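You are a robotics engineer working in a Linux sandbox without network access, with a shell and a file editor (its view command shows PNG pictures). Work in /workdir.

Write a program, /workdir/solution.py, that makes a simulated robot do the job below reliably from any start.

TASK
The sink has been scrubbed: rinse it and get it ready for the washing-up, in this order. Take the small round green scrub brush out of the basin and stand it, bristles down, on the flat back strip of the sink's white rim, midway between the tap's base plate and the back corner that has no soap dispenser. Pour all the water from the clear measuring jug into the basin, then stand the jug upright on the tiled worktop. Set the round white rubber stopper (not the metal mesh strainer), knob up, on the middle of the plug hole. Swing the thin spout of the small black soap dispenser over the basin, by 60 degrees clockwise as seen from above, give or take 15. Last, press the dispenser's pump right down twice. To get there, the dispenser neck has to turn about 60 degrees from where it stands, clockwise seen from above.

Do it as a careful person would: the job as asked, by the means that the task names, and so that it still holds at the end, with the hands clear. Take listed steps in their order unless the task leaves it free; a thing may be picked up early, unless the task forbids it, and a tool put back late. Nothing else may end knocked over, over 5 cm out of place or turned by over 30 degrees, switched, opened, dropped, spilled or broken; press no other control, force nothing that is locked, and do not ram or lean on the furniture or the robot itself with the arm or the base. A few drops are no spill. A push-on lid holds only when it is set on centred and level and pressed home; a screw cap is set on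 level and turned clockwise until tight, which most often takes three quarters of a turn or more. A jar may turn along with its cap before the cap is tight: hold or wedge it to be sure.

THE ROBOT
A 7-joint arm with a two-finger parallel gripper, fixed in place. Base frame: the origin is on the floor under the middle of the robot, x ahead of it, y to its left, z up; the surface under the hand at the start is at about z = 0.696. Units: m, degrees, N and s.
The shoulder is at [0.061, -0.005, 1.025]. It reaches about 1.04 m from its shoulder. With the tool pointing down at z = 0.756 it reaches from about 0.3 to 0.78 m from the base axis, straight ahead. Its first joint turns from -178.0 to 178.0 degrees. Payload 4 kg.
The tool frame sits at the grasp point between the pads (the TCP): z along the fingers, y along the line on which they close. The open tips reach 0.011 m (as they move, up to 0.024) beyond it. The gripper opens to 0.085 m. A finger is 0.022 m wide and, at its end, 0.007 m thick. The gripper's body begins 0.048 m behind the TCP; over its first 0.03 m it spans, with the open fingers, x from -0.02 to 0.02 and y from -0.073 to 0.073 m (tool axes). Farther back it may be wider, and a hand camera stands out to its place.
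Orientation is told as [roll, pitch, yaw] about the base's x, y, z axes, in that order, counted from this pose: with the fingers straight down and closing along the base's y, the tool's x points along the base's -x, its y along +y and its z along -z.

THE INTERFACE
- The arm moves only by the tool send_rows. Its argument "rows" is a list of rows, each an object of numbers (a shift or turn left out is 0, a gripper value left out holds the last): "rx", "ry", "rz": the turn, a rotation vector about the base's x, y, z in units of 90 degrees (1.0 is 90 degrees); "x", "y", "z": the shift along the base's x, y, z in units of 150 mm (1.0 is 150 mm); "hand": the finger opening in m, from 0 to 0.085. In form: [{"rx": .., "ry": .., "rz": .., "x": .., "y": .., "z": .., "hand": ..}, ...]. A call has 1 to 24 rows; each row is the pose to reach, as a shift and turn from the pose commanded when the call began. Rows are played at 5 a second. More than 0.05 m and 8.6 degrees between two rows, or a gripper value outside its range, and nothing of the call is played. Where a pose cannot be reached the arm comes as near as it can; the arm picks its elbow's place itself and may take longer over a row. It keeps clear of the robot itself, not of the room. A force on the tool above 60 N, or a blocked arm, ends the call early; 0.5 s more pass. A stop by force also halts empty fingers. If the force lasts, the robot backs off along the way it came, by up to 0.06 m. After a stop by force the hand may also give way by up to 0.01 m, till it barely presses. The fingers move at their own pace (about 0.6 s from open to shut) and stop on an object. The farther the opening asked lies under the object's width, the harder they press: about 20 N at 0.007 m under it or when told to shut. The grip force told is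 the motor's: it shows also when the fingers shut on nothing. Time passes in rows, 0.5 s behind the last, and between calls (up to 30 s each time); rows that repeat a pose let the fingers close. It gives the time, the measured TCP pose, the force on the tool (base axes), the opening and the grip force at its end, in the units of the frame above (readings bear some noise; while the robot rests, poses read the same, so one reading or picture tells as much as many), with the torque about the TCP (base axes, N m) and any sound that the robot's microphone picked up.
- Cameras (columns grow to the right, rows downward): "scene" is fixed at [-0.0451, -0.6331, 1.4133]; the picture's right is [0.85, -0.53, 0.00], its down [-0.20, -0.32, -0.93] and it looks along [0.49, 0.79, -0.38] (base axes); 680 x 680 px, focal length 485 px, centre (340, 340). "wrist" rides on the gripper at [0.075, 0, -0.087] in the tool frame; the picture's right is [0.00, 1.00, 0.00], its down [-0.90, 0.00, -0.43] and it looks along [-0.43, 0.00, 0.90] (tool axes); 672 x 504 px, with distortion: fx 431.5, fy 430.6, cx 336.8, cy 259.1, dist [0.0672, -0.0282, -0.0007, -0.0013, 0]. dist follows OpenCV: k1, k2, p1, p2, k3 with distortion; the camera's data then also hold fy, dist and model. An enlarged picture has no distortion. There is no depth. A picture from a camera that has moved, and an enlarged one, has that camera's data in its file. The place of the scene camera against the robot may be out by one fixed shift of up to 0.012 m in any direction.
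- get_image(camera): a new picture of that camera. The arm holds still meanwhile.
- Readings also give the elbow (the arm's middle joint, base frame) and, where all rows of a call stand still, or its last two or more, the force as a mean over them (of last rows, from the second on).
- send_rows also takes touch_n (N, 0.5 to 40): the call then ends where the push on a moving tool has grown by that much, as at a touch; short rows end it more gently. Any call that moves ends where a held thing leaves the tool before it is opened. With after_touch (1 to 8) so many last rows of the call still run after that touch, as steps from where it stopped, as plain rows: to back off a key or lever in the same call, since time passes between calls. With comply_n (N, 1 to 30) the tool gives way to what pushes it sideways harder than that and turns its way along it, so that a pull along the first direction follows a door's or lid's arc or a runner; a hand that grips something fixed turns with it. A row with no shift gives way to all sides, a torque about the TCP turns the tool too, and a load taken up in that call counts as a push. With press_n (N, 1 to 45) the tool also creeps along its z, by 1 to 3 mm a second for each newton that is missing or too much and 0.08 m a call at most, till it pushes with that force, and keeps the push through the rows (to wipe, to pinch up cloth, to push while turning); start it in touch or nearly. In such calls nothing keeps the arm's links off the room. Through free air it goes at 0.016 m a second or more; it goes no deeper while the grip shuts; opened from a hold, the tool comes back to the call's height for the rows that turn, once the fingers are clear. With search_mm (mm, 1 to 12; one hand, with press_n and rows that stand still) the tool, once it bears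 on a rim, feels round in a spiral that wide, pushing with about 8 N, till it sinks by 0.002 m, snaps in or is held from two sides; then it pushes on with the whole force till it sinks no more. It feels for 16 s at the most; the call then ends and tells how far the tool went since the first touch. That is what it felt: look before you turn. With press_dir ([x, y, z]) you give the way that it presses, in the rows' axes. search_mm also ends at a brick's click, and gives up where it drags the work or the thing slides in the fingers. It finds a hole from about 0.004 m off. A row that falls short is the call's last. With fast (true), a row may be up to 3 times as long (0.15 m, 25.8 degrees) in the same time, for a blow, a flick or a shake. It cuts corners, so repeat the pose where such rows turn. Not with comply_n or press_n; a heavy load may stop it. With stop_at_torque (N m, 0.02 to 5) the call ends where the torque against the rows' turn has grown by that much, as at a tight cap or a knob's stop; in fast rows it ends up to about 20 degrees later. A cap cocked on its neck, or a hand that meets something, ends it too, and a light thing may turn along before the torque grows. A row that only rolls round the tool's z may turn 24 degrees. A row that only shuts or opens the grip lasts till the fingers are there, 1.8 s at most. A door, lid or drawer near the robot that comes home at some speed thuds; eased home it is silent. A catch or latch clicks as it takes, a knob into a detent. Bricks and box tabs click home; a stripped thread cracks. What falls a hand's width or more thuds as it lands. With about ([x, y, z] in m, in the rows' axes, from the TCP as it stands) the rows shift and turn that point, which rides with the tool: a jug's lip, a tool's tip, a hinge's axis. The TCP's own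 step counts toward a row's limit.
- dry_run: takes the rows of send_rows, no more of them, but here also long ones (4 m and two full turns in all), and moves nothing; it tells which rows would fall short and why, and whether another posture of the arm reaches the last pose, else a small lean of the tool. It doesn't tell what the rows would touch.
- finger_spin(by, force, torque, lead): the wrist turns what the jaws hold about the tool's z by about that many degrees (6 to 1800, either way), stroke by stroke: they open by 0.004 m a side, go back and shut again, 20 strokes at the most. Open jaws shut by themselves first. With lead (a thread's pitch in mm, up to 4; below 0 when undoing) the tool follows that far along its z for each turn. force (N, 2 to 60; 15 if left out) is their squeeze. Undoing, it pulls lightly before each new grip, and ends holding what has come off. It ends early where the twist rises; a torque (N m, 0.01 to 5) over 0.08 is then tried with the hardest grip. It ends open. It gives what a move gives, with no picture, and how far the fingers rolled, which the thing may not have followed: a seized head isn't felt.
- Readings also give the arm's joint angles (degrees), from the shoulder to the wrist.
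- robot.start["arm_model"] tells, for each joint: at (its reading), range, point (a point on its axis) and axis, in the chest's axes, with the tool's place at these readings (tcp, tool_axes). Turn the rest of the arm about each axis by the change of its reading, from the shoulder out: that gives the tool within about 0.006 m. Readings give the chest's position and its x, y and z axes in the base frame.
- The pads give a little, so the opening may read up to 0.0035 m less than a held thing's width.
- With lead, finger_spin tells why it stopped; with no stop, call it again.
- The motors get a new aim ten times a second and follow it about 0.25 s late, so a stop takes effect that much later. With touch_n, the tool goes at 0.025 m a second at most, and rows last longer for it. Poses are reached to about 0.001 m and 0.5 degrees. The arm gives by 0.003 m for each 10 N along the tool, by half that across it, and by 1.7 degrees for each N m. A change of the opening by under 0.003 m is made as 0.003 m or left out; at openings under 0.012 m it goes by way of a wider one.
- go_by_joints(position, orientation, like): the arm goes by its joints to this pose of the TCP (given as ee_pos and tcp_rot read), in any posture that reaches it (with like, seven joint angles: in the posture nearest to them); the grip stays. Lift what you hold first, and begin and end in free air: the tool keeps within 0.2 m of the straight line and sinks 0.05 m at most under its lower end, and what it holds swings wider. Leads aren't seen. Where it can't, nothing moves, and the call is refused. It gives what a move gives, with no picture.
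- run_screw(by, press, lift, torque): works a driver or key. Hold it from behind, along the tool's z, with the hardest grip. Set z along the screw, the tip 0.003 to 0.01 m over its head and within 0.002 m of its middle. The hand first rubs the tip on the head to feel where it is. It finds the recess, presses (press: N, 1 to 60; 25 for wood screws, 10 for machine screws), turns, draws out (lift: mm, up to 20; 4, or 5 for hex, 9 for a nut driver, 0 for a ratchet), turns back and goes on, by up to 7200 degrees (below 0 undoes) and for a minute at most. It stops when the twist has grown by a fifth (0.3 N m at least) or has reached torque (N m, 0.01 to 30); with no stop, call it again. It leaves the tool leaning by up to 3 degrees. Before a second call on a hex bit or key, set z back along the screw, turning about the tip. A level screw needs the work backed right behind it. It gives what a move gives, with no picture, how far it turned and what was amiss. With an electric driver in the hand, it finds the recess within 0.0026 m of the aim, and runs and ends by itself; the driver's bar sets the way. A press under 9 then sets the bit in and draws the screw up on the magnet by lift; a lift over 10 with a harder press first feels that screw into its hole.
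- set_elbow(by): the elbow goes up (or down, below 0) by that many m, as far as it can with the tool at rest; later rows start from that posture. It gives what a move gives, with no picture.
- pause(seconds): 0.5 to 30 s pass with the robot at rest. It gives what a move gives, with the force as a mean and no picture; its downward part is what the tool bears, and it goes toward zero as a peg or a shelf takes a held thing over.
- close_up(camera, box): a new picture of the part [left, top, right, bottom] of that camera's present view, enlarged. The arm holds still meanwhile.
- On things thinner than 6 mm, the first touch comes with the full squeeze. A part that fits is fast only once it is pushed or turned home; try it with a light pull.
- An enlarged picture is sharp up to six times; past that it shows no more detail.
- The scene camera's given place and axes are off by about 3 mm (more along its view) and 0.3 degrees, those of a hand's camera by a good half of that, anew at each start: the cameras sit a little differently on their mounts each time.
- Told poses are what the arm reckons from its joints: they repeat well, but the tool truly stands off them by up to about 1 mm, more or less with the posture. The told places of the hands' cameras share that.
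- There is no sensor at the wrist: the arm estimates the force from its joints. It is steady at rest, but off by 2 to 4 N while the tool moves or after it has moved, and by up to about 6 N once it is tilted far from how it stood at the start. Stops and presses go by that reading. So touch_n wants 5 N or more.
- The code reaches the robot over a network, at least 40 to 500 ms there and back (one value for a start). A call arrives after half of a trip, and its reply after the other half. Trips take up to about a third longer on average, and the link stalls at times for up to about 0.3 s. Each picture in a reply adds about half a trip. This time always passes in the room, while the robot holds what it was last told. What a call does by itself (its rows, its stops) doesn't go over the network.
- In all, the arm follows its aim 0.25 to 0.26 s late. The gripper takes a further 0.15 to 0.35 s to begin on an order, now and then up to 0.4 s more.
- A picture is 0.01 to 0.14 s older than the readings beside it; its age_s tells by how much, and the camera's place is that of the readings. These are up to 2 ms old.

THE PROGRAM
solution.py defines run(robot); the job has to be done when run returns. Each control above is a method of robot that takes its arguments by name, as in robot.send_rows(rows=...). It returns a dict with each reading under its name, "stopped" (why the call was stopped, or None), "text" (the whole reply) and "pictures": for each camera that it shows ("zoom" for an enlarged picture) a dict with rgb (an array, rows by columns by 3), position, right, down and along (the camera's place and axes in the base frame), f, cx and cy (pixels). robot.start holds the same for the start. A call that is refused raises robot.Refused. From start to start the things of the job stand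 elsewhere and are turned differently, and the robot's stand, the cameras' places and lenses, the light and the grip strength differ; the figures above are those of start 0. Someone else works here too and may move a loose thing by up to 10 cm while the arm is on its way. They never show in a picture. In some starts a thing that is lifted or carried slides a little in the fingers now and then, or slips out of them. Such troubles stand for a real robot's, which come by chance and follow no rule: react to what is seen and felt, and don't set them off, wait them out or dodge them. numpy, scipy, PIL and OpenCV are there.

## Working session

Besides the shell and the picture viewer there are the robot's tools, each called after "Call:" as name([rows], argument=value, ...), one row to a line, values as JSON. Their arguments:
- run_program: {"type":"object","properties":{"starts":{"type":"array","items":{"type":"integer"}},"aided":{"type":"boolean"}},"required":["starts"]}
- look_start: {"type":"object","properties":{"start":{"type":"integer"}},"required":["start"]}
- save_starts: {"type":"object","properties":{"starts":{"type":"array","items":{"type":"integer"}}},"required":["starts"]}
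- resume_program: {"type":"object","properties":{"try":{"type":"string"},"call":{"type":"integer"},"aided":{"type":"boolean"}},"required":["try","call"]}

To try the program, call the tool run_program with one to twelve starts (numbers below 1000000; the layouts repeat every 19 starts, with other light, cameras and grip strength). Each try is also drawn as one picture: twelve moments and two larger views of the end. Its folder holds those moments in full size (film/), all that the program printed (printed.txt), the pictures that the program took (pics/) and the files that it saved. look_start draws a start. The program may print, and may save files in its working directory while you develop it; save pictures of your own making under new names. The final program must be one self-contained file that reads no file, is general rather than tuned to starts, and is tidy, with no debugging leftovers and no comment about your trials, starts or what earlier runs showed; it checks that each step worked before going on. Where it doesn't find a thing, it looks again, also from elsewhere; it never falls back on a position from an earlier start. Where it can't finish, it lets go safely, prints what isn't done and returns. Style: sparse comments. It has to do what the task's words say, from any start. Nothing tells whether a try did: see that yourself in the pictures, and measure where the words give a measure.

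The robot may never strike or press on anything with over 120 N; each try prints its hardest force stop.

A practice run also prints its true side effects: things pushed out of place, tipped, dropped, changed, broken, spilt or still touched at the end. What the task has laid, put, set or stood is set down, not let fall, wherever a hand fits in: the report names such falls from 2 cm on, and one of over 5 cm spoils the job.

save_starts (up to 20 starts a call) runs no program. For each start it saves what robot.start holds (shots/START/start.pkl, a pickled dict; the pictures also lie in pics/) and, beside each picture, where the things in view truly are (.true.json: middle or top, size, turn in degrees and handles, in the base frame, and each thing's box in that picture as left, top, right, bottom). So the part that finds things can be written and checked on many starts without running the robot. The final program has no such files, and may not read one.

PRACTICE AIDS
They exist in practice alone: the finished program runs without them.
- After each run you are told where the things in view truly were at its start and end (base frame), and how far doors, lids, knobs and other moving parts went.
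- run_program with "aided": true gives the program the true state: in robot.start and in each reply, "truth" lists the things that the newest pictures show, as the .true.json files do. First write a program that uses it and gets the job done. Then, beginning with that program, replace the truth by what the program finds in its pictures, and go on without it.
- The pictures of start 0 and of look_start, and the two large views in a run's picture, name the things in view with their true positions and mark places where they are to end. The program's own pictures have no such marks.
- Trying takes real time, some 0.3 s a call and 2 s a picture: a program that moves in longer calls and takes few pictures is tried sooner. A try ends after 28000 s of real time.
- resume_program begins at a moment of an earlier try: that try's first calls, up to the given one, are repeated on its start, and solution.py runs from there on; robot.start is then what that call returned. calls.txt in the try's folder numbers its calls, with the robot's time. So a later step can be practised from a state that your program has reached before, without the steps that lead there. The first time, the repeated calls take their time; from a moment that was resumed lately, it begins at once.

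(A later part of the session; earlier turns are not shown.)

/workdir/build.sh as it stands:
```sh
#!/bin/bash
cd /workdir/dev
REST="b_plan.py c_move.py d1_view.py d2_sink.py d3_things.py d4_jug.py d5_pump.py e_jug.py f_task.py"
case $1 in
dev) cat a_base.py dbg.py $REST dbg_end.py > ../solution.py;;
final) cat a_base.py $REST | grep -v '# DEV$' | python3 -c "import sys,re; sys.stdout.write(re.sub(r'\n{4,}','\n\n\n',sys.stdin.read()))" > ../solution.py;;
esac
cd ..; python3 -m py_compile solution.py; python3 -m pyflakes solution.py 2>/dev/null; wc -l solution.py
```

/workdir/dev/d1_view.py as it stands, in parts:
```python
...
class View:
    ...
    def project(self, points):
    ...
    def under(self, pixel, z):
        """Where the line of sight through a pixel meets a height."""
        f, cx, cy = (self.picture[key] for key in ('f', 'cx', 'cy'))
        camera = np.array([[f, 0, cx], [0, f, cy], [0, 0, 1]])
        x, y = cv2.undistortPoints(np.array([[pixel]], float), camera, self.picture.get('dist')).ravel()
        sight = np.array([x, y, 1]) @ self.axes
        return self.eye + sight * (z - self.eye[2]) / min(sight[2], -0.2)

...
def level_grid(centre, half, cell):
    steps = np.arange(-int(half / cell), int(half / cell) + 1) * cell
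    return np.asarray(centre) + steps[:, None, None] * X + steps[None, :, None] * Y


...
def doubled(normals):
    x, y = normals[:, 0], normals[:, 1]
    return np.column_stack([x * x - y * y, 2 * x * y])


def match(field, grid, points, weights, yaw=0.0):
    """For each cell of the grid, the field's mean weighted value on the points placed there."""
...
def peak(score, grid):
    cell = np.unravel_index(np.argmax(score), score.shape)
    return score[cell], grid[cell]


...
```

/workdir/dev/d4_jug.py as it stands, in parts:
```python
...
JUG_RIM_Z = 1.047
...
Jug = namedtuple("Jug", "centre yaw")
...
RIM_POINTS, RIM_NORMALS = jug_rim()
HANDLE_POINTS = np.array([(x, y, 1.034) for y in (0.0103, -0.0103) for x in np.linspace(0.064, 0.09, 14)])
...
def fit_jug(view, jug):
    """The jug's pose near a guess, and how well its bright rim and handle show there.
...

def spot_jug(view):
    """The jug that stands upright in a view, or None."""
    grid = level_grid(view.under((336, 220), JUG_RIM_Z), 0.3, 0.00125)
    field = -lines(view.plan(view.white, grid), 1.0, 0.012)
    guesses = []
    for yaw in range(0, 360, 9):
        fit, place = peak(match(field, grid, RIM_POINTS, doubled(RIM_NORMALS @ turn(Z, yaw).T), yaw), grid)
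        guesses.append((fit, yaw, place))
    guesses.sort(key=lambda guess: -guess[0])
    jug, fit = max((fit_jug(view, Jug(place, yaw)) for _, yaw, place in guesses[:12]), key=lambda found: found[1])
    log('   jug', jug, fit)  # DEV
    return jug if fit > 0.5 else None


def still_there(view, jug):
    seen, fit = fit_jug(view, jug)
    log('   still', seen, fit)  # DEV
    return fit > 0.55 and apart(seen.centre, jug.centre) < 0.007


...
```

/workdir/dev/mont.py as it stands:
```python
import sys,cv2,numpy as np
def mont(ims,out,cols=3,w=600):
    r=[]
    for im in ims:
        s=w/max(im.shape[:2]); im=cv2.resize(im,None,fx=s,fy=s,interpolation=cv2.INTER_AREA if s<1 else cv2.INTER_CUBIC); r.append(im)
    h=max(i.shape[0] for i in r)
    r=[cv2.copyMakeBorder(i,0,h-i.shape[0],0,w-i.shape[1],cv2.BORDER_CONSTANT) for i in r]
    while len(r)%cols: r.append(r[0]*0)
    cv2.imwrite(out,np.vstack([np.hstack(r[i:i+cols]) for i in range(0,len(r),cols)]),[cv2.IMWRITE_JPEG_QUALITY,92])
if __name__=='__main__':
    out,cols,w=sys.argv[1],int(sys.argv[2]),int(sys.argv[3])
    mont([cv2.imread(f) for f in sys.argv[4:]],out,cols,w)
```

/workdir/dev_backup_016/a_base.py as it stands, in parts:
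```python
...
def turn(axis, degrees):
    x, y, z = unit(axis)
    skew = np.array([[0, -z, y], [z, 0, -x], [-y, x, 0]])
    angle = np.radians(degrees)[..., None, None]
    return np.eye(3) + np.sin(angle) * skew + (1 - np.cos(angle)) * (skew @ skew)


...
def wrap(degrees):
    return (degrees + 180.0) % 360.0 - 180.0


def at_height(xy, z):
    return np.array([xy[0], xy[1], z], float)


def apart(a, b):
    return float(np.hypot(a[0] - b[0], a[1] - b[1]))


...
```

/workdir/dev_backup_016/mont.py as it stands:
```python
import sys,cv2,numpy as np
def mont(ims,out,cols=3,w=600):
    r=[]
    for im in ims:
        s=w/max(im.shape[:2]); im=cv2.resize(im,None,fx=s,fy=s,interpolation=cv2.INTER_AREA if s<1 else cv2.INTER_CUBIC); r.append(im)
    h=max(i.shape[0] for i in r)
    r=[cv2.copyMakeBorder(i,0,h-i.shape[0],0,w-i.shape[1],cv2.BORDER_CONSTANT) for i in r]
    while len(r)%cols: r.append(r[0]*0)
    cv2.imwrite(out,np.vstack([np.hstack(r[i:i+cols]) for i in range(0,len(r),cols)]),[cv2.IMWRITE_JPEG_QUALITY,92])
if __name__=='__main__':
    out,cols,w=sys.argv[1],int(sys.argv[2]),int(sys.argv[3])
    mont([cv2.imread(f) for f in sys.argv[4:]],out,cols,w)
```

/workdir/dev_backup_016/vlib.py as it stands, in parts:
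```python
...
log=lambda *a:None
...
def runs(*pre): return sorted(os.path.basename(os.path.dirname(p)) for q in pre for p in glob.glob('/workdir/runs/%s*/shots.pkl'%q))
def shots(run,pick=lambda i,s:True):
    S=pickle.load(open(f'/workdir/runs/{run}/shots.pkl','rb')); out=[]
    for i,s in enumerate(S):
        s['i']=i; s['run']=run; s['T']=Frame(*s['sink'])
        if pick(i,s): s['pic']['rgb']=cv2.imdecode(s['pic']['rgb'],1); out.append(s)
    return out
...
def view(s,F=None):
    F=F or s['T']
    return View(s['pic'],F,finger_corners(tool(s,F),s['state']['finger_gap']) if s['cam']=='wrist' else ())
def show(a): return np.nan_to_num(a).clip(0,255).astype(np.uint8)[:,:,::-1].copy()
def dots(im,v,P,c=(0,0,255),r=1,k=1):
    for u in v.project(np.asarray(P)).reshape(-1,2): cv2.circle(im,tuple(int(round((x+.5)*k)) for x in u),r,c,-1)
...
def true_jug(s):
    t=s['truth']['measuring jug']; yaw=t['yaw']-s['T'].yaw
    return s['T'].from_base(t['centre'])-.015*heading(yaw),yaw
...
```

```bash
cd /workdir/dev && python3 - <<'EOF'
s=open('d4_jug.py').read()
old=s[s.index("    guesses = []\n    for yaw in range(0, 360, 9):"):s.index("    log('   jug', jug, fit)")]
new='''    yaws = np.arange(0, 360, 9)
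    scores = np.array([match(field, grid, RIM_POINTS, doubled(RIM_NORMALS @ turn(Z, yaw).T), yaw) for yaw in yaws])
    found = []
    for tries in (9, 6, 3):   # bowls have such a rim too, so the next best places are tried as well
        near = np.linalg.norm(grid - peak(scores.max(0), grid)[1], axis=2) < 0.04
        peaks = [peak(score * near, grid) for score in scores]
        for i in np.argsort([-fit for fit, _ in peaks])[:tries]:
            found.append(fit_jug(view, Jug(peaks[i][1], yaws[i])))
        scores *= ~near
    jug, fit = max(found, key=lambda entry: entry[1])
'''
s=s.replace(old,new).replace("apart(seen.centre, jug.centre) < 0.007","apart(seen.centre, jug.centre) < 0.011")
open('d4_jug.py','w').write(s)
EOF
cat > t_jug2.py <<'EOF'
exec(open('vlib.py').read())
src=open('../dev_backup_016/d4_jug.py').read()
exec(src[src.index('def spot_jug'):src.index('def still_there')].replace('def spot_jug','def old_spot'))
part=int(sys.argv[1])
n=0;bad=[0,0];T=[0,0]
for r in runs('015','016','018')[part::2]:
    for s in shots(r,standing):
        v=view(s)
        if v.eye[2]<1.27: continue
        c,yaw=true_jug(s); n+=1; res=[]
        for k,f in enumerate((old_spot,spot_jug)):
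            t=time.process_time(); j=f(v); T[k]+=time.process_time()-t
            e=None if j is None else (round(apart(j.centre,c),4),round(float(wrap(j.yaw-yaw)),1))
            ok=e is not None and e[0]<0.008 and abs(e[1])<5
            bad[k]+=not ok; res.append((ok,e))
        if not all(o for o,_ in res): print(r,s['i'],v.project(at_height(c,1.047)).round(),res,flush=True)
print(n,bad,np.array(T)/n)
EOF
(OMP_NUM_THREADS=1 timeout 560 python3 t_jug2.py 0 > /tmp/j0.txt 2>&1 & OMP_NUM_THREADS=1 timeout 560 python3 t_jug2.py 1 > /tmp/j1.txt 2>&1; wait); cat /tmp/j0.txt /tmp/j1.txt | cut -c1-170
```

```text
018_start302 15 [344. 194.] [(False, (0.2492, 124.1)), (False, (0.2492, 124.1))]
018_start302 16 [ 54. 557.] [(False, None), (False, None)]
018_start302 17 [256. 604.] [(False, (0.3708, 24.8)), (False, (0.2907, 145.7))]
73 [3, 3] [3.0284 3.9536]
75 [0, 0] [3.0864 4.0458]
```

```bash
cd /workdir/dev && cat > t_j3.py <<'EOF'
exec(open('vlib.py').read())
s=shots('018_start302',lambda i,s:i==15)[0]
v=view(s); c,yaw=true_jug(s)
print('true',c,yaw,fit_jug(v,Jug(c,yaw)))
of=fit_jug
def fit_jug(view,j):
    r=of(view,j); print(j.centre.round(3),j.yaw,'->',r[0].centre.round(3),round(r[0].yaw),round(r[1],2)); return r
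j=spot_jug(v)
im=show(v.rgb)
for J in (j,Jug(c,yaw)):
    dots(im,v,np.vstack([RIM_POINTS[::3],HANDLE_POINTS])@turn(Z,J.yaw).T+at_height(J.centre,0))
cv2.imwrite('/tmp/j15.png',im[40:320,220:672])
EOF
python3 t_j3.py
```

```text
true [-0.2918  0.6931  0.975 ] -91.0 (Jug(centre=array([-0.2906,  0.6949,  0.903 ]), yaw=np.float64(-91.40707171867369)), np.float64(0.7618957131595935))
[-0.082  0.827  1.047] 63 -> [-0.082  0.828  0.903] 52 0.74
[-0.082  0.827  1.047] 27 -> [-0.082  0.827  0.903] 27 0.77
[-0.082  0.827  1.047] 18 -> [-0.082  0.827  0.903] 27 0.77
[-0.082  0.827  1.047] 54 -> [-0.082  0.828  0.903] 52 0.74
[-0.082  0.827  1.047] 36 -> [-0.082  0.828  0.903] 33 0.77
[-0.082  0.827  1.047] 45 -> [-0.082  0.827  0.903] 34 0.77
[-0.082  0.826  1.047] 279 -> [-0.082  0.826  0.903] 280 0.68
[-0.082  0.826  1.047] 261 -> [-0.082  0.826  0.903] 266 0.61
[-0.083  0.827  1.047] 171 -> [-0.083  0.827  0.903] 179 0.65
[-0.291  0.695  1.047] 270 -> [-0.291  0.695  0.903] 269 0.76
[-0.291  0.695  1.047] 63 -> [-0.29   0.695  0.903] 57 0.5
[-0.291  0.696  1.047] 72 -> [-0.291  0.696  0.903] 68 0.4
[-0.291  0.695  1.047] 252 -> [-0.291  0.695  0.903] 250 0.34
[-0.291  0.695  1.047] 90 -> [-0.291  0.696  0.903] 78 0.45
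[-0.291  0.696  1.047] 81 -> [-0.291  0.696  0.903] 78 0.45
[-0.317  0.618  1.047] 324 -> [-0.316  0.62   0.903] 326 0.11
[-0.318  0.618  1.047] 144 -> [-0.317  0.62   0.903] 137 0.03
[-0.317  0.618  1.047] 234 -> [-0.317  0.619  0.903] 233 0.1
```

View /tmp/j15.png

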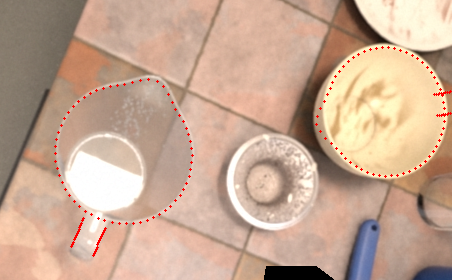

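```bash
cd /workdir/dev && python3 - <<'EOF'
s=open('d4_jug.py').read()
s=s.replace('''    """The jug that stands upright in a view, or None."""
    grid = level_grid(view.under((336, 220), JUG_RIM_Z), 0.3, 0.00125)
''','''    """The jug that stands upright in a view, or None; of like fits, the one nearer the middle counts."""
    middle = view.under((336, 220), JUG_RIM_Z)
    grid = level_grid(middle, 0.3, 0.00125)
''')
s=s.replace("jug, fit = max(found, key=lambda entry: entry[1])","jug, fit = max(found, key=lambda entry: entry[1] - 0.5 * apart(entry[0].centre, middle))")
s=s.replace("for tries in (9, 6, 3):","for tries in (9, 5, 2):")
open('d4_jug.py','w').write(s)
s=open('t_jug2.py').read()
s=s.replace("runs('015','016','018')","runs('013','014','016','018')").replace("enumerate((old_spot,spot_jug))","enumerate((spot_jug,))")
open('t_jug2.py','w').write(s)
EOF
(OMP_NUM_THREADS=1 timeout 570 python3 t_jug2.py 0 > /tmp/j0.txt 2>&1 & OMP_NUM_THREADS=1 timeout 570 python3 t_jug2.py 1 > /tmp/j1.txt 2>&1; wait); cat /tmp/j0.txt /tmp/j1.txt | cut -c1-170
```

```text
018_start302 16 [ 54. 557.] [(False, None)]
018_start302 17 [256. 604.] [(False, (0.29, 145.9))]
151 [2, 0] [3.4107 0.    ]
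84 [0, 0] [3.5747 0.    ]
```

```bash
cd /workdir && ./build.sh final && python3 dev/unused.py && cp solution.py final_021.py
```

```text
1457 solution.py
name parents 381
name parents 377
route {'parents'}
grow {'parents'}
longest line 120 0
```

Call:
run_program(starts=[312,313,314,315,316,317,318,400,511,622,733,844])

```text
start 312: the program ran to its end; ended at 385 s after 184 calls; force stops 0; side effects: none; picture: runs/021_start312/film.png
truly, at the start (base frame, m): palm scrub brush middle [0.653, -0.046, 0.723], turned -86.0 degrees; sink ledge top [0.782, 0.325, 0.915], turned -90.0 degrees; measuring jug middle [0.251, 0.655, 0.975], turned 12.0 degrees; white sink middle [0.606, 0.099, 0.673], turned -90.0 degrees; rubber sink stopper middle [0.59, 0.51, 0.917], turned -90.0 degrees; plug hole top [0.533, 0.081, 0.696], turned -90.0 degrees; soap pump middle [0.766, -0.109, 0.961], slid to -0.0 (shut 0.0, open 0.013); tap spout middle [0.66, 0.1, 1.256], turned to 0.0 degrees (shut 0.0, open 55.0)
truly, at the end (base frame, m): palm scrub brush middle [0.782, 0.325, 0.942], turned -57.0 degrees; sink ledge top [0.782, 0.325, 0.915], turned -90.0 degrees; measuring jug middle [0.257, 0.608, 0.975], turned -77.0 degrees; white sink middle [0.606, 0.099, 0.673], turned -90.0 degrees; rubber sink stopper middle [0.533, 0.08, 0.71], turned -102.0 degrees; plug hole top [0.533, 0.081, 0.696], turned -90.0 degrees; dispenser neck middle [0.77, -0.107, 0.942], turned to -1.4 degrees (shut 0.0, open 60.0); soap pump middle [0.766, -0.105, 0.961], slid to -0.0 (shut 0.0, open 0.013); tap spout middle [0.66, 0.1, 1.256], turned to 0.0 degrees (shut 0.0, open 55.0); tap lever middle [0.775, 0.026, 1.05], turned to 0.0 degrees (shut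 0.0, open 28.0); temperature knob middle [0.77, 0.036, 1.018], turned to -0.0 degrees (shut 0.0, open 80.0)
truly, parts that move: soap pump slides from 0 (shut) to 13 (open) mm: -0 at the start, -0 to 13 on the way, -0 at the end; tap spout turns from 0 (shut) to 55 (open) degrees: 0 at the start, 0 to 0 on the way, 0 at the end; tap lever turns from 0 (shut) to 28 (open) degrees: 0 at the start, 0 to 0 on the way, 0 at the end; temperature knob turns from 0 (shut) to 80 (open) degrees: -0 at the start, -0 to -0 on the way, -0 at the end; dispenser neck turns from 0 (shut) to 60 (open) degrees: 60 at the start, -1.4 to 60 on the way, -1.4 at the end; cream cleanser flip lid turns from 0 (shut) to 150 (open) degrees: -0 at the start, -0 to -0 on the way, -0 at the end; spray bottle trigger turns from 0 (shut) to 20 (open) degrees: -0 at the start, -0 to -0 on the way, -0 at the end; top drawer slides from 0 (shut) to 640 (open) mm: 0 at the start, 0 to 0 on the way, 0 at the end
All steps are done.

start 313: the program ran to its end; ended at 432 s after 195 calls; force stops 0; side effects: none; picture: runs/021_start313/film.png
truly, at the start (base frame, m): palm scrub brush middle [0.654, -0.051, 0.723], turned 168.0 degrees; sink ledge top [0.782, 0.325, 0.915], turned -90.0 degrees; measuring jug middle [0.223, 0.76, 0.975], turned -106.0 degrees; white sink middle [0.606, 0.099, 0.673], turned -90.0 degrees; rubber sink stopper middle [0.59, 0.51, 0.917], turned -90.0 degrees; plug hole top [0.533, 0.081, 0.696], turned -90.0 degrees; dispenser neck middle [0.77, -0.107, 0.942], turned to 60.0 degrees (shut 0.0, open 60.0); soap pump middle [0.766, -0.109, 0.961], slid to -0.0 (shut 0.0, open 0.013); tap spout middle [0.66, 0.1, 1.256], turned to 0.0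 degrees (shut 0.0, open 55.0); tap lever middle [0.775, 0.026, 1.05], turned to 0.0 degrees (shut 0.0, open 28.0); temperature knob middle [0.77, 0.036, 1.018], turned to -0.0 degrees (shut 0.0, open 80.0)
truly, at the end (base frame, m): palm scrub brush middle [0.775, 0.328, 0.942], turned -163.0 degrees; sink ledge top [0.782, 0.325, 0.915], turned -90.0 degrees; measuring jug middle [0.243, 0.594, 0.975], turned -104.0 degrees; white sink middle [0.606, 0.099, 0.673], turned -90.0 degrees; rubber sink stopper middle [0.53, 0.082, 0.71], turned -102.0 degrees; plug hole top [0.533, 0.081, 0.696], turned -90.0 degrees; dispenser neck middle [0.77, -0.107, 0.942], turned to -3.1 degrees (shut 0.0, open 60.0); soap pump middle [0.766, -0.105, 0.961], slid to -0.0 (shut 0.0, open 0.013); tap spout middle [0.66, 0.1, 1.256], turned to 0.0 degrees (shut 0.0, open 55.0); tap lever middle [0.775, 0.026, 1.05], turned to 0.0 degrees (shut 0.0, open 28.0); temperature knob middle [0.77, 0.036, 1.018], turned to -0.0 degrees (shut 0.0, open 80.0)
truly, parts that move: dispenser neck turns from 0 (shut) to 60 (open) degrees: 60 at the start, -3.1 to 60 on the way, -3.1 at the end; soap pump slides from 0 (shut) to 13 (open) mm: -0 at the start, -0 to 13 on the way, -0 at the end; tap spout turns from 0 (shut) to 55 (open) degrees: 0 at the start, 0 to 0 on the way, 0 at the end; tap lever turns from 0 (shut) to 28 (open) degrees: 0 at the start, 0 to 0 on the way, 0 at the end; temperature knob turns from 0 (shut) to 80 (open) degrees: -0 at the start, -0 to -0 on the way, -0 at the end; cream cleanser flip lid turns from 0 (shut) to 150 (open) degrees: -0 at the start, -0 to -0 on the way, -0 at the end; spray bottle trigger turns from 0 (shut) to 20 (open) degrees: -0 at the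 start, -0 to -0 on the way, -0 at the end; top drawer slides from 0 (shut) to 640 (open) mm: 0 at the start, 0 to 0 on the way, 0 at the end
All steps are done.

start 314: the program ran to its end; ended at 384 s after 166 calls; force stops 0; side effects: none; picture: runs/021_start314/film.png
truly, at the start (base frame, m): palm scrub brush middle [0.657, -0.078, 0.723], turned -82.0 degrees; sink ledge top [0.782, 0.275, 0.915], turned -90.0 degrees; measuring jug middle [0.275, 0.568, 0.975], turned -151.0 degrees; white sink middle [0.606, 0.049, 0.673], turned -90.0 degrees; rubber sink stopper middle [0.59, 0.46, 0.917], turned -90.0 degrees; plug hole top [0.533, 0.031, 0.696], turned -90.0 degrees; soap pump middle [0.766, -0.159, 0.961], slid to -0.0 (shut 0.0, open 0.013); sponge middle [0.465, 0.56, 0.919]; tap spout middle [0.66, 0.05, 1.256], turned to 0.0 degrees (shut 0.0, open 55.0)
truly, at the end (base frame, m): palm scrub brush middle [0.782, 0.273, 0.942], turned -32.0 degrees; sink ledge top [0.782, 0.275, 0.915], turned -90.0 degrees; measuring jug middle [0.275, 0.567, 0.975], turned -151.0 degrees; white sink middle [0.606, 0.049, 0.673], turned -90.0 degrees; rubber sink stopper middle [0.535, 0.03, 0.71], turned -160.0 degrees; plug hole top [0.533, 0.031, 0.696], turned -90.0 degrees; dispenser neck middle [0.77, -0.157, 0.942], turned to 0.6 degrees (shut 0.0, open 60.0); soap pump middle [0.766, -0.155, 0.961], slid to -0.0 (shut 0.0, open 0.013); tap spout middle [0.66, 0.05, 1.256], turned to 0.0 degrees (shut 0.0, open 55.0); tap lever middle [0.775, -0.024, 1.05], turned to 0.0 degrees (shut 0.0, open 28.0); temperature knob middle [0.769, -0.014, 1.018], turned to -0.0 degrees (shut 0.0, open 80.0)
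truly, parts that move: soap pump slides from 0 (shut) to 13 (open) mm: -0 at the start, -0 to 13 on the way, -0 at the end; tap spout turns from 0 (shut) to 55 (open) degrees: 0 at the start, 0 to 0 on the way, 0 at the end; temperature knob turns from 0 (shut) to 80 (open) degrees: -0 at the start, -0 to -0 on the way, -0 at the end; tap lever turns from 0 (shut) to 28 (open) degrees: 0 at the start, 0 to 0 on the way, 0 at the end; dispenser neck turns from 0 (shut) to 60 (open) degrees: 60 at the start, 0.6 to 60 on the way, 0.6 at the end; cream cleanser flip lid turns from 0 (shut) to 150 (open) degrees: -0 at the start, -0 to -0 on the way, -0 at the end; spray bottle trigger turns from 0 (shut) to 20 (open) degrees: -0 at the start, -0 to -0 on the way, -0 at the end; top drawer slides from 0 (shut) to 640 (open) mm: 0 at the start, 0 to 0 on the way, 0 at the end
All steps are done.

start 315: the program ran to its end; ended at 351 s after 160 calls; force stops 0; side effects: none; picture: runs/021_start315/film.png
truly, at the start (base frame, m): palm scrub brush middle [0.31, -0.604, 0.723], turned -1.0 degrees; sink ledge top [0.677, -0.429, 0.915], turned -135.0 degrees; measuring jug middle [0.526, 0.146, 0.975], turned -8.0 degrees; white sink middle [0.392, -0.464, 0.673], turned -135.0 degrees; rubber sink stopper middle [0.672, -0.163, 0.917], turned -135.0 degrees; plug hole top [0.328, -0.426, 0.696], turned -135.0 degrees; soap pump middle [0.359, -0.725, 0.961], slid to -0.0 (shut 0.0, open 0.013); tap spout middle [0.432, -0.502, 1.256], turned to 0.0 degrees (shut 0.0, open 55.0)
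truly, at the end (base frame, m): palm scrub brush middle [0.68, -0.428, 0.942], turned 30.0 degrees; sink ledge top [0.677, -0.429, 0.915], turned -135.0 degrees; measuring jug middle [0.526, 0.148, 0.975], turned -8.0 degrees; white sink middle [0.392, -0.464, 0.673], turned -135.0 degrees; rubber sink stopper middle [0.33, -0.426, 0.71], turned 149.0 degrees; plug hole top [0.328, -0.426, 0.696], turned -135.0 degrees; dispenser neck middle [0.363, -0.726, 0.942], turned to -1.5 degrees (shut 0.0, open 60.0); soap pump middle [0.362, -0.722, 0.961], slid to -0.0 (shut 0.0, open 0.013); tap spout middle [0.432, -0.502, 1.256], turned to 0.0 degrees (shut 0.0, open 55.0)
truly, parts that move: soap pump slides from 0 (shut) to 13 (open) mm: -0 at the start, -0 to 13 on the way, -0 at the end; tap spout turns from 0 (shut) to 55 (open) degrees: 0 at the start, 0 to 0 on the way, 0 at the end; tap lever turns from 0 (shut) to 28 (open) degrees: 0 at the start, 0 to 0 on the way, 0 at the end; temperature knob turns from 0 (shut) to 80 (open) degrees: -0 at the start, -0 to -0 on the way, -0 at the end; dispenser neck turns from 0 (shut) to 60 (open) degrees: 60 at the start, -1.5 to 60 on the way, -1.5 at the end; cream cleanser flip lid turns from 0 (shut) to 150 (open) degrees: -0 at the start, -0 to -0 on the way, -0 at the end; top drawer slides from 0 (shut) to 640 (open) mm: 0 at the start, 0 to 0 on the way, 0 at the end
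All steps are done.

start 316: the program ran to its end; ended at 423 s after 200 calls; force stops 0; side effects: none; picture: runs/021_start316/film.png
truly, at the start (base frame, m): palm scrub brush middle [0.707, -0.008, 0.723], turned -42.0 degrees; sink ledge top [0.832, 0.325, 0.915], turned -90.0 degrees; measuring jug middle [0.304, 0.597, 0.975], turned -2.0 degrees; white sink middle [0.656, 0.099, 0.673], turned -90.0 degrees; rubber sink stopper middle [0.64, 0.51, 0.917], turned -90.0 degrees; plug hole top [0.583, 0.081, 0.696], turned -90.0 degrees; soap pump middle [0.816, -0.109, 0.961], slid to -0.0 (shut 0.0, open 0.013); tap spout middle [0.71, 0.1, 1.256], turned to 0.0 degrees (shut 0.0, open 55.0)
truly, at the end (base frame, m): palm scrub brush middle [0.836, 0.327, 0.942], turned -17.0 degrees; sink ledge top [0.832, 0.325, 0.915], turned -90.0 degrees; measuring jug middle [0.305, 0.592, 0.975], turned -97.0 degrees; white sink middle [0.656, 0.099, 0.673], turned -90.0 degrees; rubber sink stopper middle [0.583, 0.079, 0.71], turned -129.0 degrees; plug hole top [0.583, 0.081, 0.696], turned -90.0 degrees; dispenser neck middle [0.82, -0.107, 0.942], turned to -0.3 degrees (shut 0.0, open 60.0); soap pump middle [0.816, -0.105, 0.961], slid to -0.0 (shut 0.0, open 0.013); tap spout middle [0.71, 0.1, 1.256], turned to 0.0 degrees (shut 0.0, open 55.0); tap lever middle [0.825, 0.026, 1.05], turned to 0.0 degrees (shut 0.0, open 28.0); temperature knob middle [0.82, 0.036, 1.018], turned to -0.0 degrees (shut 0.0, open 80.0)
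truly, parts that move: soap pump slides from 0 (shut) to 13 (open) mm: -0 at the start, -0 to 13 on the way, -0 at the end; tap spout turns from 0 (shut) to 55 (open) degrees: 0 at the start, 0 to 0 on the way, 0 at the end; tap lever turns from 0 (shut) to 28 (open) degrees: 0 at the start, 0 to 0 on the way, 0 at the end; temperature knob turns from 0 (shut) to 80 (open) degrees: -0 at the start, -0 to -0 on the way, -0 at the end; dispenser neck turns from 0 (shut) to 60 (open) degrees: 60 at the start, -0.3 to 60 on the way, -0.3 at the end; cream cleanser flip lid turns from 0 (shut) to 150 (open) degrees: -0 at the start, -0 to -0 on the way, -0 at the end; top drawer slides from 0 (shut) to 640 (open) mm: 0 at the start, 0 to 0 on the way, 0 at the end; end cupboard drawer slides from 0 (shut) to 545 (open) mm: 0 at the start, 0 to 0 on the way, 0 at the end
All steps are done.

start 317: the program ran to its end; ended at 362 s after 158 calls; force stops 0; side effects: none; picture: runs/021_start317/film.png
truly, at the start (base frame, m): palm scrub brush middle [0.71, -0.142, 0.724], turned -170.0 degrees; sink ledge top [0.832, 0.225, 0.915], turned -90.0 degrees; measuring jug middle [0.313, 0.599, 0.975], turned -112.0 degrees; white sink middle [0.655, -0.001, 0.673], turned -90.0 degrees; rubber sink stopper middle [0.64, 0.41, 0.917], turned -90.0 degrees; plug hole top [0.583, -0.019, 0.696], turned -90.0 degrees; soap pump middle [0.816, -0.209, 0.961], slid to -0.0 (shut 0.0, open 0.013); tap spout middle [0.71, 0.0, 1.256], turned to 0.0 degrees (shut 0.0, open 55.0); sponge middle [0.515, 0.51, 0.919]
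truly, at the end (base frame, m): palm scrub brush middle [0.835, 0.232, 0.942], turned -120.0 degrees; sink ledge top [0.832, 0.225, 0.915], turned -90.0 degrees; measuring jug middle [0.313, 0.6, 0.975], turned -111.0 degrees; white sink middle [0.655, -0.001, 0.673], turned -90.0 degrees; rubber sink stopper middle [0.582, -0.018, 0.71], turned -105.0 degrees; plug hole top [0.583, -0.019, 0.696], turned -90.0 degrees; dispenser neck middle [0.82, -0.207, 0.942], turned to -2.2 degrees (shut 0.0, open 60.0); soap pump middle [0.816, -0.205, 0.961], slid to -0.0 (shut 0.0, open 0.013); tap spout middle [0.71, 0.0, 1.256], turned to 0.0 degrees (shut 0.0, open 55.0); tap lever middle [0.825, -0.074, 1.05], turned to 0.0 degrees (shut 0.0, open 28.0); temperature knob middle [0.819, -0.064, 1.018], turned to -0.0 degrees (shut 0.0, open 80.0)
truly, parts that move: soap pump slides from 0 (shut) to 13 (open) mm: -0 at the start, -0 to 13 on the way, -0 at the end; tap spout turns from 0 (shut) to 55 (open) degrees: 0 at the start, 0 to 0 on the way, 0 at the end; tap lever turns from 0 (shut) to 28 (open) degrees: 0 at the start, 0 to 0 on the way, 0 at the end; temperature knob turns from 0 (shut) to 80 (open) degrees: -0 at the start, -0 to -0 on the way, -0 at the end; dispenser neck turns from 0 (shut) to 60 (open) degrees: 60 at the start, -2.2 to 60 on the way, -2.2 at the end; end cupboard drawer slides from 0 (shut) to 545 (open) mm: 0 at the start, 0 to 0 on the way, 0 at the end; cream cleanser flip lid turns from 0 (shut) to 150 (open) degrees: -0 at the start, -0 to -0 on the way, -0 at the end; top drawer slides from 0 (shut) to 640 (open) mm: 0 at the start, 0 to 0 on the way, 0 at the end
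All steps are done.

start 318: the program ran to its end; ended at 367 s after 184 calls; force stops 0; side effects: none; picture: runs/021_start318/film.png
truly, at the start (base frame, m): palm scrub brush middle [0.66, -0.098, 0.724], turned 31.0 degrees; sink ledge top [0.782, 0.275, 0.915], turned -90.0 degrees; measuring jug middle [0.245, 0.717, 0.975], turned -116.0 degrees; white sink middle [0.606, 0.049, 0.673], turned -90.0 degrees; rubber sink stopper middle [0.59, 0.46, 0.917], turned -90.0 degrees; plug hole top [0.533, 0.031, 0.696], turned -90.0 degrees; soap pump middle [0.766, -0.159, 0.961], slid to -0.0 (shut 0.0, open 0.013)
truly, at the end (base frame, m): palm scrub brush middle [0.783, 0.281, 0.942], turned 61.0 degrees; sink ledge top [0.782, 0.275, 0.915], turned -90.0 degrees; measuring jug middle [0.243, 0.555, 0.975], turned -107.0 degrees; white sink middle [0.606, 0.049, 0.673], turned -90.0 degrees; rubber sink stopper middle [0.531, 0.032, 0.71], turned -131.0 degrees; plug hole top [0.533, 0.031, 0.696], turned -90.0 degrees; dispenser neck middle [0.77, -0.157, 0.942], turned to -2.2 degrees (shut 0.0, open 60.0); soap pump middle [0.766, -0.155, 0.961], slid to -0.0 (shut 0.0, open 0.013); tap spout middle [0.66, 0.05, 1.256], turned to 0.0 degrees (shut 0.0, open 55.0); tap lever middle [0.775, -0.024, 1.05], turned to 0.0 degrees (shut 0.0, open 28.0); temperature knob middle [0.769, -0.014, 1.018], turned to -0.0 degrees (shut 0.0, open 80.0)
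truly, parts that move: soap pump slides from 0 (shut) to 13 (open) mm: -0 at the start, -0 to 13 on the way, -0 at the end; tap spout turns from 0 (shut) to 55 (open) degrees: 0 at the start, 0 to 0 on the way, 0 at the end; temperature knob turns from 0 (shut) to 80 (open) degrees: -0 at the start, -0 to -0 on the way, -0 at the end; tap lever turns from 0 (shut) to 28 (open) degrees: 0 at the start, 0 to 0 on the way, 0 at the end; dispenser neck turns from 0 (shut) to 60 (open) degrees: 60 at the start, -2.4 to 60 on the way, -2.2 at the end; cream cleanser flip lid turns from 0 (shut) to 150 (open) degrees: -0 at the start, -0 to -0 on the way, -0 at the end; top drawer slides from 0 (shut) to 640 (open) mm: 0 at the start, 0 to 0 on the way, 0 at the end
All steps are done.

start 400: the program ran to its end; ended at 453 s after 200 calls; force stops 0; side effects: none; picture: runs/021_start400/film.png
truly, at the start (base frame, m): palm scrub brush middle [0.658, -0.018, 0.723], turned 150.0 degrees; sink ledge top [0.782, 0.325, 0.915], turned -90.0 degrees; measuring jug middle [0.257, 0.714, 0.975], turned -109.0 degrees; white sink middle [0.606, 0.099, 0.673], turned -90.0 degrees; rubber sink stopper middle [0.59, 0.51, 0.917], turned -90.0 degrees; plug hole top [0.533, 0.081, 0.696], turned -90.0 degrees; dispenser neck middle [0.77, -0.107, 0.942], turned to 60.0 degrees (shut 0.0, open 60.0); soap pump middle [0.766, -0.109, 0.961], slid to -0.0 (shut 0.0, open 0.013); tap spout middle [0.66, 0.1, 1.256], turned to 0.0 degrees (shut 0.0, open 55.0); tap lever middle [0.775, 0.026, 1.05], turned to 0.0 degrees (shut 0.0, open 28.0)
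truly, at the end (base frame, m): palm scrub brush middle [0.78, 0.325, 0.942], turned -160.0 degrees; sink ledge top [0.782, 0.325, 0.915], turned -90.0 degrees; measuring jug middle [0.265, 0.6, 0.975], turned -110.0 degrees; white sink middle [0.606, 0.099, 0.673], turned -90.0 degrees; rubber sink stopper middle [0.536, 0.081, 0.71], turned -102.0 degrees; plug hole top [0.533, 0.081, 0.696], turned -90.0 degrees; dispenser neck middle [0.77, -0.107, 0.942], turned to 0.0 degrees (shut 0.0, open 60.0); soap pump middle [0.766, -0.105, 0.961], slid to -0.0 (shut 0.0, open 0.013); tap spout middle [0.66, 0.1, 1.256], turned to 0.0 degrees (shut 0.0, open 55.0); tap lever middle [0.775, 0.026, 1.05], turned to 0.0 degrees (shut 0.0, open 28.0); temperature knob middle [0.77, 0.036, 1.018], turned to -0.0 degrees (shut 0.0, open 80.0)
truly, parts that move: dispenser neck turns from 0 (shut) to 60 (open) degrees: 60 at the start, 0 to 60 on the way, 0 at the end; soap pump slides from 0 (shut) to 13 (open) mm: -0 at the start, -0 to 13 on the way, -0 at the end; tap spout turns from 0 (shut) to 55 (open) degrees: 0 at the start, 0 to 0 on the way, 0 at the end; tap lever turns from 0 (shut) to 28 (open) degrees: 0 at the start, 0 to 0 on the way, 0 at the end; temperature knob turns from 0 (shut) to 80 (open) degrees: -0 at the start, -0 to -0 on the way, -0 at the end; cream cleanser flip lid turns from 0 (shut) to 150 (open) degrees: -0 at the start, -0 to -0 on the way, -0 at the end; window sash turns from 0 (shut) to 80 (open) degrees: 0 at the start, 0 to 0 on the way, 0 at the end; end cupboard drawer slides from 0 (shut) to 545 (open) mm: 0 at the start, 0 to 0 on the way, 0 at the end
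All steps are done.

start 511: the program ran to its end; ended at 320 s after 153 calls; force stops 0; side effects: none; picture: runs/021_start511/film.png
truly, at the start (base frame, m): palm scrub brush middle [0.268, -0.636, 0.723], turned -107.0 degrees; sink ledge top [0.606, -0.5, 0.915], turned -135.0 degrees; measuring jug middle [0.527, 0.19, 0.975], turned -134.0 degrees; white sink middle [0.321, -0.535, 0.673], turned -135.0 degrees; rubber sink stopper middle [0.601, -0.233, 0.917], turned -135.0 degrees; plug hole top [0.257, -0.496, 0.696], turned -135.0 degrees; dispenser neck middle [0.292, -0.797, 0.942], turned to 60.0 degrees (shut 0.0, open 60.0); soap pump middle [0.288, -0.796, 0.961], slid to -0.0 (shut 0.0, open 0.013); tap spout middle [0.361, -0.573, 1.256], turned to 0.0 degrees (shut 0.0, open 55.0)
truly, at the end (base frame, m): palm scrub brush middle [0.607, -0.497, 0.942], turned -80.0 degrees; sink ledge top [0.606, -0.5, 0.915], turned -135.0 degrees; measuring jug middle [0.527, 0.19, 0.975], turned -135.0 degrees; white sink middle [0.321, -0.535, 0.673], turned -135.0 degrees; rubber sink stopper middle [0.257, -0.496, 0.71], turned 147.0 degrees; plug hole top [0.257, -0.496, 0.696], turned -135.0 degrees; dispenser neck middle [0.292, -0.797, 0.942], turned to 0.1 degrees (shut 0.0, open 60.0); soap pump middle [0.291, -0.792, 0.961], slid to -0.0 (shut 0.0, open 0.013); tap spout middle [0.361, -0.573, 1.256], turned to 0.0 degrees (shut 0.0, open 55.0)
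truly, parts that move: dispenser neck turns from 0 (shut) to 60 (open) degrees: 60 at the start, 0.1 to 60 on the way, 0.1 at the end; soap pump slides from 0 (shut) to 13 (open) mm: -0 at the start, -0 to 13 on the way, -0 at the end; tap spout turns from 0 (shut) to 55 (open) degrees: 0 at the start, 0 to 0 on the way, 0 at the end; tap lever turns from 0 (shut) to 28 (open) degrees: 0 at the start, 0 to 0 on the way, 0 at the end; temperature knob turns from 0 (shut) to 80 (open) degrees: -0 at the start, -0 to -0 on the way, -0 at the end; cream cleanser flip lid turns from 0 (shut) to 150 (open) degrees: -0 at the start, -0 to -0 on the way, -0 at the end; top drawer slides from 0 (shut) to 640 (open) mm: 0 at the start, 0 to 0 on the way, 0 at the end; left sink cupboard door turns from 0 (shut) to 88 (open) degrees: 0 at the start, 0 to 0 on the way, 0 at the end
All steps are done.

start 622: the program ran to its end; ended at 420 s after 181 calls; force stops 0; side effects: none; picture: runs/021_start622/film.png
truly, at the start (base frame, m): palm scrub brush middle [0.66, -0.098, 0.724], turned 31.0 degrees; sink ledge top [0.782, 0.275, 0.915], turned -90.0 degrees; measuring jug middle [0.245, 0.717, 0.975], turned -116.0 degrees; white sink middle [0.606, 0.049, 0.673], turned -90.0 degrees; rubber sink stopper middle [0.59, 0.46, 0.917], turned -90.0 degrees; plug hole top [0.533, 0.031, 0.696], turned -90.0 degrees; soap pump middle [0.766, -0.159, 0.961], slid to -0.0 (shut 0.0, open 0.013); tap spout middle [0.66, 0.05, 1.256], turned to 0.0 degrees (shut 0.0, open 55.0)
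truly, at the end (base frame, m): palm scrub brush middle [0.783, 0.276, 0.942], turned 61.0 degrees; sink ledge top [0.782, 0.275, 0.915], turned -90.0 degrees; measuring jug middle [0.252, 0.55, 0.975], turned -106.0 degrees; white sink middle [0.606, 0.049, 0.673], turned -90.0 degrees; rubber sink stopper middle [0.535, 0.032, 0.71], turned -130.0 degrees; plug hole top [0.533, 0.031, 0.696], turned -90.0 degrees; dispenser neck middle [0.77, -0.157, 0.942], turned to -0.4 degrees (shut 0.0, open 60.0); soap pump middle [0.766, -0.155, 0.961], slid to -0.0 (shut 0.0, open 0.013); tap spout middle [0.66, 0.05, 1.256], turned to 0.0 degrees (shut 0.0, open 55.0); tap lever middle [0.775, -0.024, 1.05], turned to 0.0 degrees (shut 0.0, open 28.0); temperature knob middle [0.769, -0.014, 1.018], turned to -0.0 degrees (shut 0.0, open 80.0)
truly, parts that move: soap pump slides from 0 (shut) to 13 (open) mm: -0 at the start, -0 to 13 on the way, -0 at the end; tap spout turns from 0 (shut) to 55 (open) degrees: 0 at the start, 0 to 0 on the way, 0 at the end; tap lever turns from 0 (shut) to 28 (open) degrees: 0 at the start, 0 to 0 on the way, 0 at the end; temperature knob turns from 0 (shut) to 80 (open) degrees: -0 at the start, -0 to -0 on the way, -0 at the end; dispenser neck turns from 0 (shut) to 60 (open) degrees: 60 at the start, -0.4 to 60 on the way, -0.4 at the end; cream cleanser flip lid turns from 0 (shut) to 150 (open) degrees: -0 at the start, -0 to -0 on the way, -0 at the end; spray bottle trigger turns from 0 (shut) to 20 (open) degrees: -0 at the start, -0 to -0 on the way, -0 at the end; top drawer slides from 0 (shut) to 640 (open) mm: 0 at the start, 0 to 0 on the way, 0 at the end
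All steps are done.

start 733: the program ran to its end; ended at 358 s after 157 calls; force stops 0; side effects: none; picture: runs/021_start733/film.png
truly, at the start (base frame, m): palm scrub brush middle [0.31, -0.604, 0.723], turned -1.0 degrees; sink ledge top [0.677, -0.429, 0.915], turned -135.0 degrees; measuring jug middle [0.526, 0.146, 0.975], turned -8.0 degrees; white sink middle [0.392, -0.464, 0.673], turned -135.0 degrees; rubber sink stopper middle [0.672, -0.163, 0.917], turned -135.0 degrees; plug hole top [0.328, -0.426, 0.696], turned -135.0 degrees; dispenser neck middle [0.363, -0.726, 0.942], turned to 60.0 degrees (shut 0.0, open 60.0); soap pump middle [0.359, -0.725, 0.961], slid to -0.0 (shut 0.0, open 0.013); tap spout middle [0.432, -0.502, 1.256], turned to 0.0 degrees (shut 0.0, open 55.0)
truly, at the end (base frame, m): palm scrub brush middle [0.678, -0.425, 0.942], turned 29.0 degrees; sink ledge top [0.677, -0.429, 0.915], turned -135.0 degrees; measuring jug middle [0.529, 0.143, 0.975], turned -11.0 degrees; white sink middle [0.392, -0.464, 0.673], turned -135.0 degrees; rubber sink stopper middle [0.326, -0.421, 0.71], turned 147.0 degrees; plug hole top [0.328, -0.426, 0.696], turned -135.0 degrees; dispenser neck middle [0.363, -0.726, 0.942], turned to -0.2 degrees (shut 0.0, open 60.0); soap pump middle [0.362, -0.722, 0.961], slid to -0.0 (shut 0.0, open 0.013); tap spout middle [0.432, -0.502, 1.256], turned to 0.0 degrees (shut 0.0, open 55.0)
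truly, parts that move: dispenser neck turns from 0 (shut) to 60 (open) degrees: 60 at the start, -0.2 to 60 on the way, -0.2 at the end; soap pump slides from 0 (shut) to 13 (open) mm: -0 at the start, -0 to 13 on the way, -0 at the end; tap spout turns from 0 (shut) to 55 (open) degrees: 0 at the start, 0 to 0 on the way, 0 at the end; tap lever turns from 0 (shut) to 28 (open) degrees: 0 at the start, 0 to 0 on the way, 0 at the end; temperature knob turns from 0 (shut) to 80 (open) degrees: -0 at the start, -0 to -0 on the way, -0 at the end; cream cleanser flip lid turns from 0 (shut) to 150 (open) degrees: -0 at the start, -0 to -0 on the way, -0 at the end; spray bottle trigger turns from 0 (shut) to 20 (open) degrees: -0 at the start, -0 to -0 on the way, -0 at the end; top drawer slides from 0 (shut) to 640 (open) mm: 0 at the start, 0 to 0 on the way, 0 at the end
All steps are done.

start 844: the program ran to its end; ended at 361 s after 180 calls; force stops 0; side effects: none; picture: runs/021_start844/film.png
truly, at the start (base frame, m): palm scrub brush middle [0.653, -0.046, 0.723], turned -86.0 degrees; sink ledge top [0.782, 0.325, 0.915], turned -90.0 degrees; measuring jug middle [0.251, 0.655, 0.975], turned 12.0 degrees; white sink middle [0.606, 0.099, 0.673], turned -90.0 degrees; rubber sink stopper middle [0.59, 0.51, 0.917], turned -90.0 degrees; plug hole top [0.533, 0.081, 0.696], turned -90.0 degrees; dispenser neck middle [0.77, -0.107, 0.942], turned to 60.0 degrees (shut 0.0, open 60.0); soap pump middle [0.766, -0.109, 0.961], slid to -0.0 (shut 0.0, open 0.013); tap spout middle [0.66, 0.1, 1.256], turned to 0.0 degrees (shut 0.0, open 55.0)
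truly, at the end (base frame, m): palm scrub brush middle [0.78, 0.322, 0.942], turned -57.0 degrees; sink ledge top [0.782, 0.325, 0.915], turned -90.0 degrees; measuring jug middle [0.261, 0.608, 0.975], turned -78.0 degrees; white sink middle [0.606, 0.099, 0.673], turned -90.0 degrees; rubber sink stopper middle [0.537, 0.083, 0.71], turned -103.0 degrees; plug hole top [0.533, 0.081, 0.696], turned -90.0 degrees; dispenser neck middle [0.77, -0.107, 0.942], turned to 2.9 degrees (shut 0.0, open 60.0); soap pump middle [0.766, -0.105, 0.961], slid to -0.0 (shut 0.0, open 0.013); tap spout middle [0.66, 0.1, 1.256], turned to 0.0 degrees (shut 0.0, open 55.0); tap lever middle [0.775, 0.026, 1.05], turned to 0.0 degrees (shut 0.0, open 28.0); temperature knob middle [0.77, 0.036, 1.018], turned to -0.0 degrees (shut 0.0, open 80.0)
truly, parts that move: dispenser neck turns from 0 (shut) to 60 (open) degrees: 60 at the start, 2.9 to 60 on the way, 2.9 at the end; soap pump slides from 0 (shut) to 13 (open) mm: -0 at the start, -0 to 13 on the way, -0 at the end; tap spout turns from 0 (shut) to 55 (open) degrees: 0 at the start, 0 to 0 on the way, 0 at the end; tap lever turns from 0 (shut) to 28 (open) degrees: 0 at the start, 0 to 0 on the way, 0 at the end; temperature knob turns from 0 (shut) to 80 (open) degrees: -0 at the start, -0 to -0 on the way, -0 at the end; cream cleanser flip lid turns from 0 (shut) to 150 (open) degrees: -0 at the start, -0 to -0 on the way, -0 at the end; spray bottle trigger turns from 0 (shut) to 20 (open) degrees: -0 at the start, -0 to -0 on the way, -0 at the end; top drawer slides from 0 (shut) to 640 (open) mm: 0 at the start, 0 to 0 on the way, 0 at the end
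All steps are done.
```

```bash
cd /workdir && python3 - <<'EOF'
import glob,cv2,json,numpy as np,itertools
rows=[]
for d in sorted(glob.glob('runs/021_start*')):
    calls=[l.split() for l in open(d+'/calls.txt')]
    fs=sorted(glob.glob(d+'/pics/*_wrist.png'))[1:]
    gi=[i for i,c in enumerate(calls) if c[3]=='get_image']
    pauses=[i for i,c in enumerate(calls) if c[3]=='pause']
    k=sum(i<pauses[0] for i in gi)
    seq=[{'get_image':'i','send_rows':'s','pause':'P'}.get(c[3],'') for c in calls]
    print(d[-3:],''.join((a if a!='s' else '') *len(g) if a!='s' else (str(len(g)) if len(g)>2 else '.') for a,g in ((a,list(g)) for a,g in itertools.groupby([x for x in seq if x]))))
    pair=[]
    for f in (fs[k-3],fs[k+1],fs[-1]):
        im=cv2.imread(f)
        im=cv2.resize(im[60:400,166:506],(200,200),interpolation=cv2.INTER_AREA) if len(pair)<2 else cv2.resize(im,(266,200),interpolation=cv2.INTER_AREA)
        cv2.putText(im,d[-3:]+(' before',' after',' end')[len(pair)],(4,16),0,0.5,(0,0,255),2)
        pair.append(im)
    rows.append(np.hstack(pair))
cv2.imwrite('/tmp/water.png',np.vstack([np.hstack(rows[i:i+2]) for i in range(0,12,2)]))
EOF
cmp solution.py final_021.py && cmp solution.py runs/021_start844/solution.py && echo same
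```

```text
312 iiii.i.i12iii.i.i11ii.i.i10P7iii.i.i11iiii5ii5P4P.iiiii
313 iiii.i.i12iii.i.i11ii.i.i13ii.i.i10P8iii.i.i11iiii5ii5P4P.iiiii
314 iiii.i.i11iii.i.i11P8iii.i.i11iiii5ii5P4P.iiiii
315 iiii.i.i11iii.i.i10P7iii.i.i11iiii5ii5P4P.iiiii
316 iiii.i.i11iii.i.i11ii.i.i15ii.i.i11P8iii.i.i11iiii5ii5P4P.iiiii
317 iiii.i.i12iii.i.i11P8iii.i.i11iiii5ii5P4P.iiiii
318 iiii.i.i11iii.i.i11ii.i.i11P8iii.i.i11iiii5ii5P4P.iiiii
400 iiii.i.i11iii.i.i11ii.i.i13ii.i.i10P7iii.i.i11iiii5ii5P4P.iiiii
511 iiii.i.i11iii.i.i11P8iii.i.i11iiii5ii5P4P.iiiii
622 iiii.i.i11iii.i.i11ii.i.i11P8iii.i.i11iiii5ii5P4P.iiiii
733 iiii.i.i11iii.i.i10P8iii.i.i11iiii5ii5P4P.iiiii
844 iiii.i.i11iii.i.i11ii.i.i10P7iii.i.i11iiii5ii5P4P.iiiii
same
```

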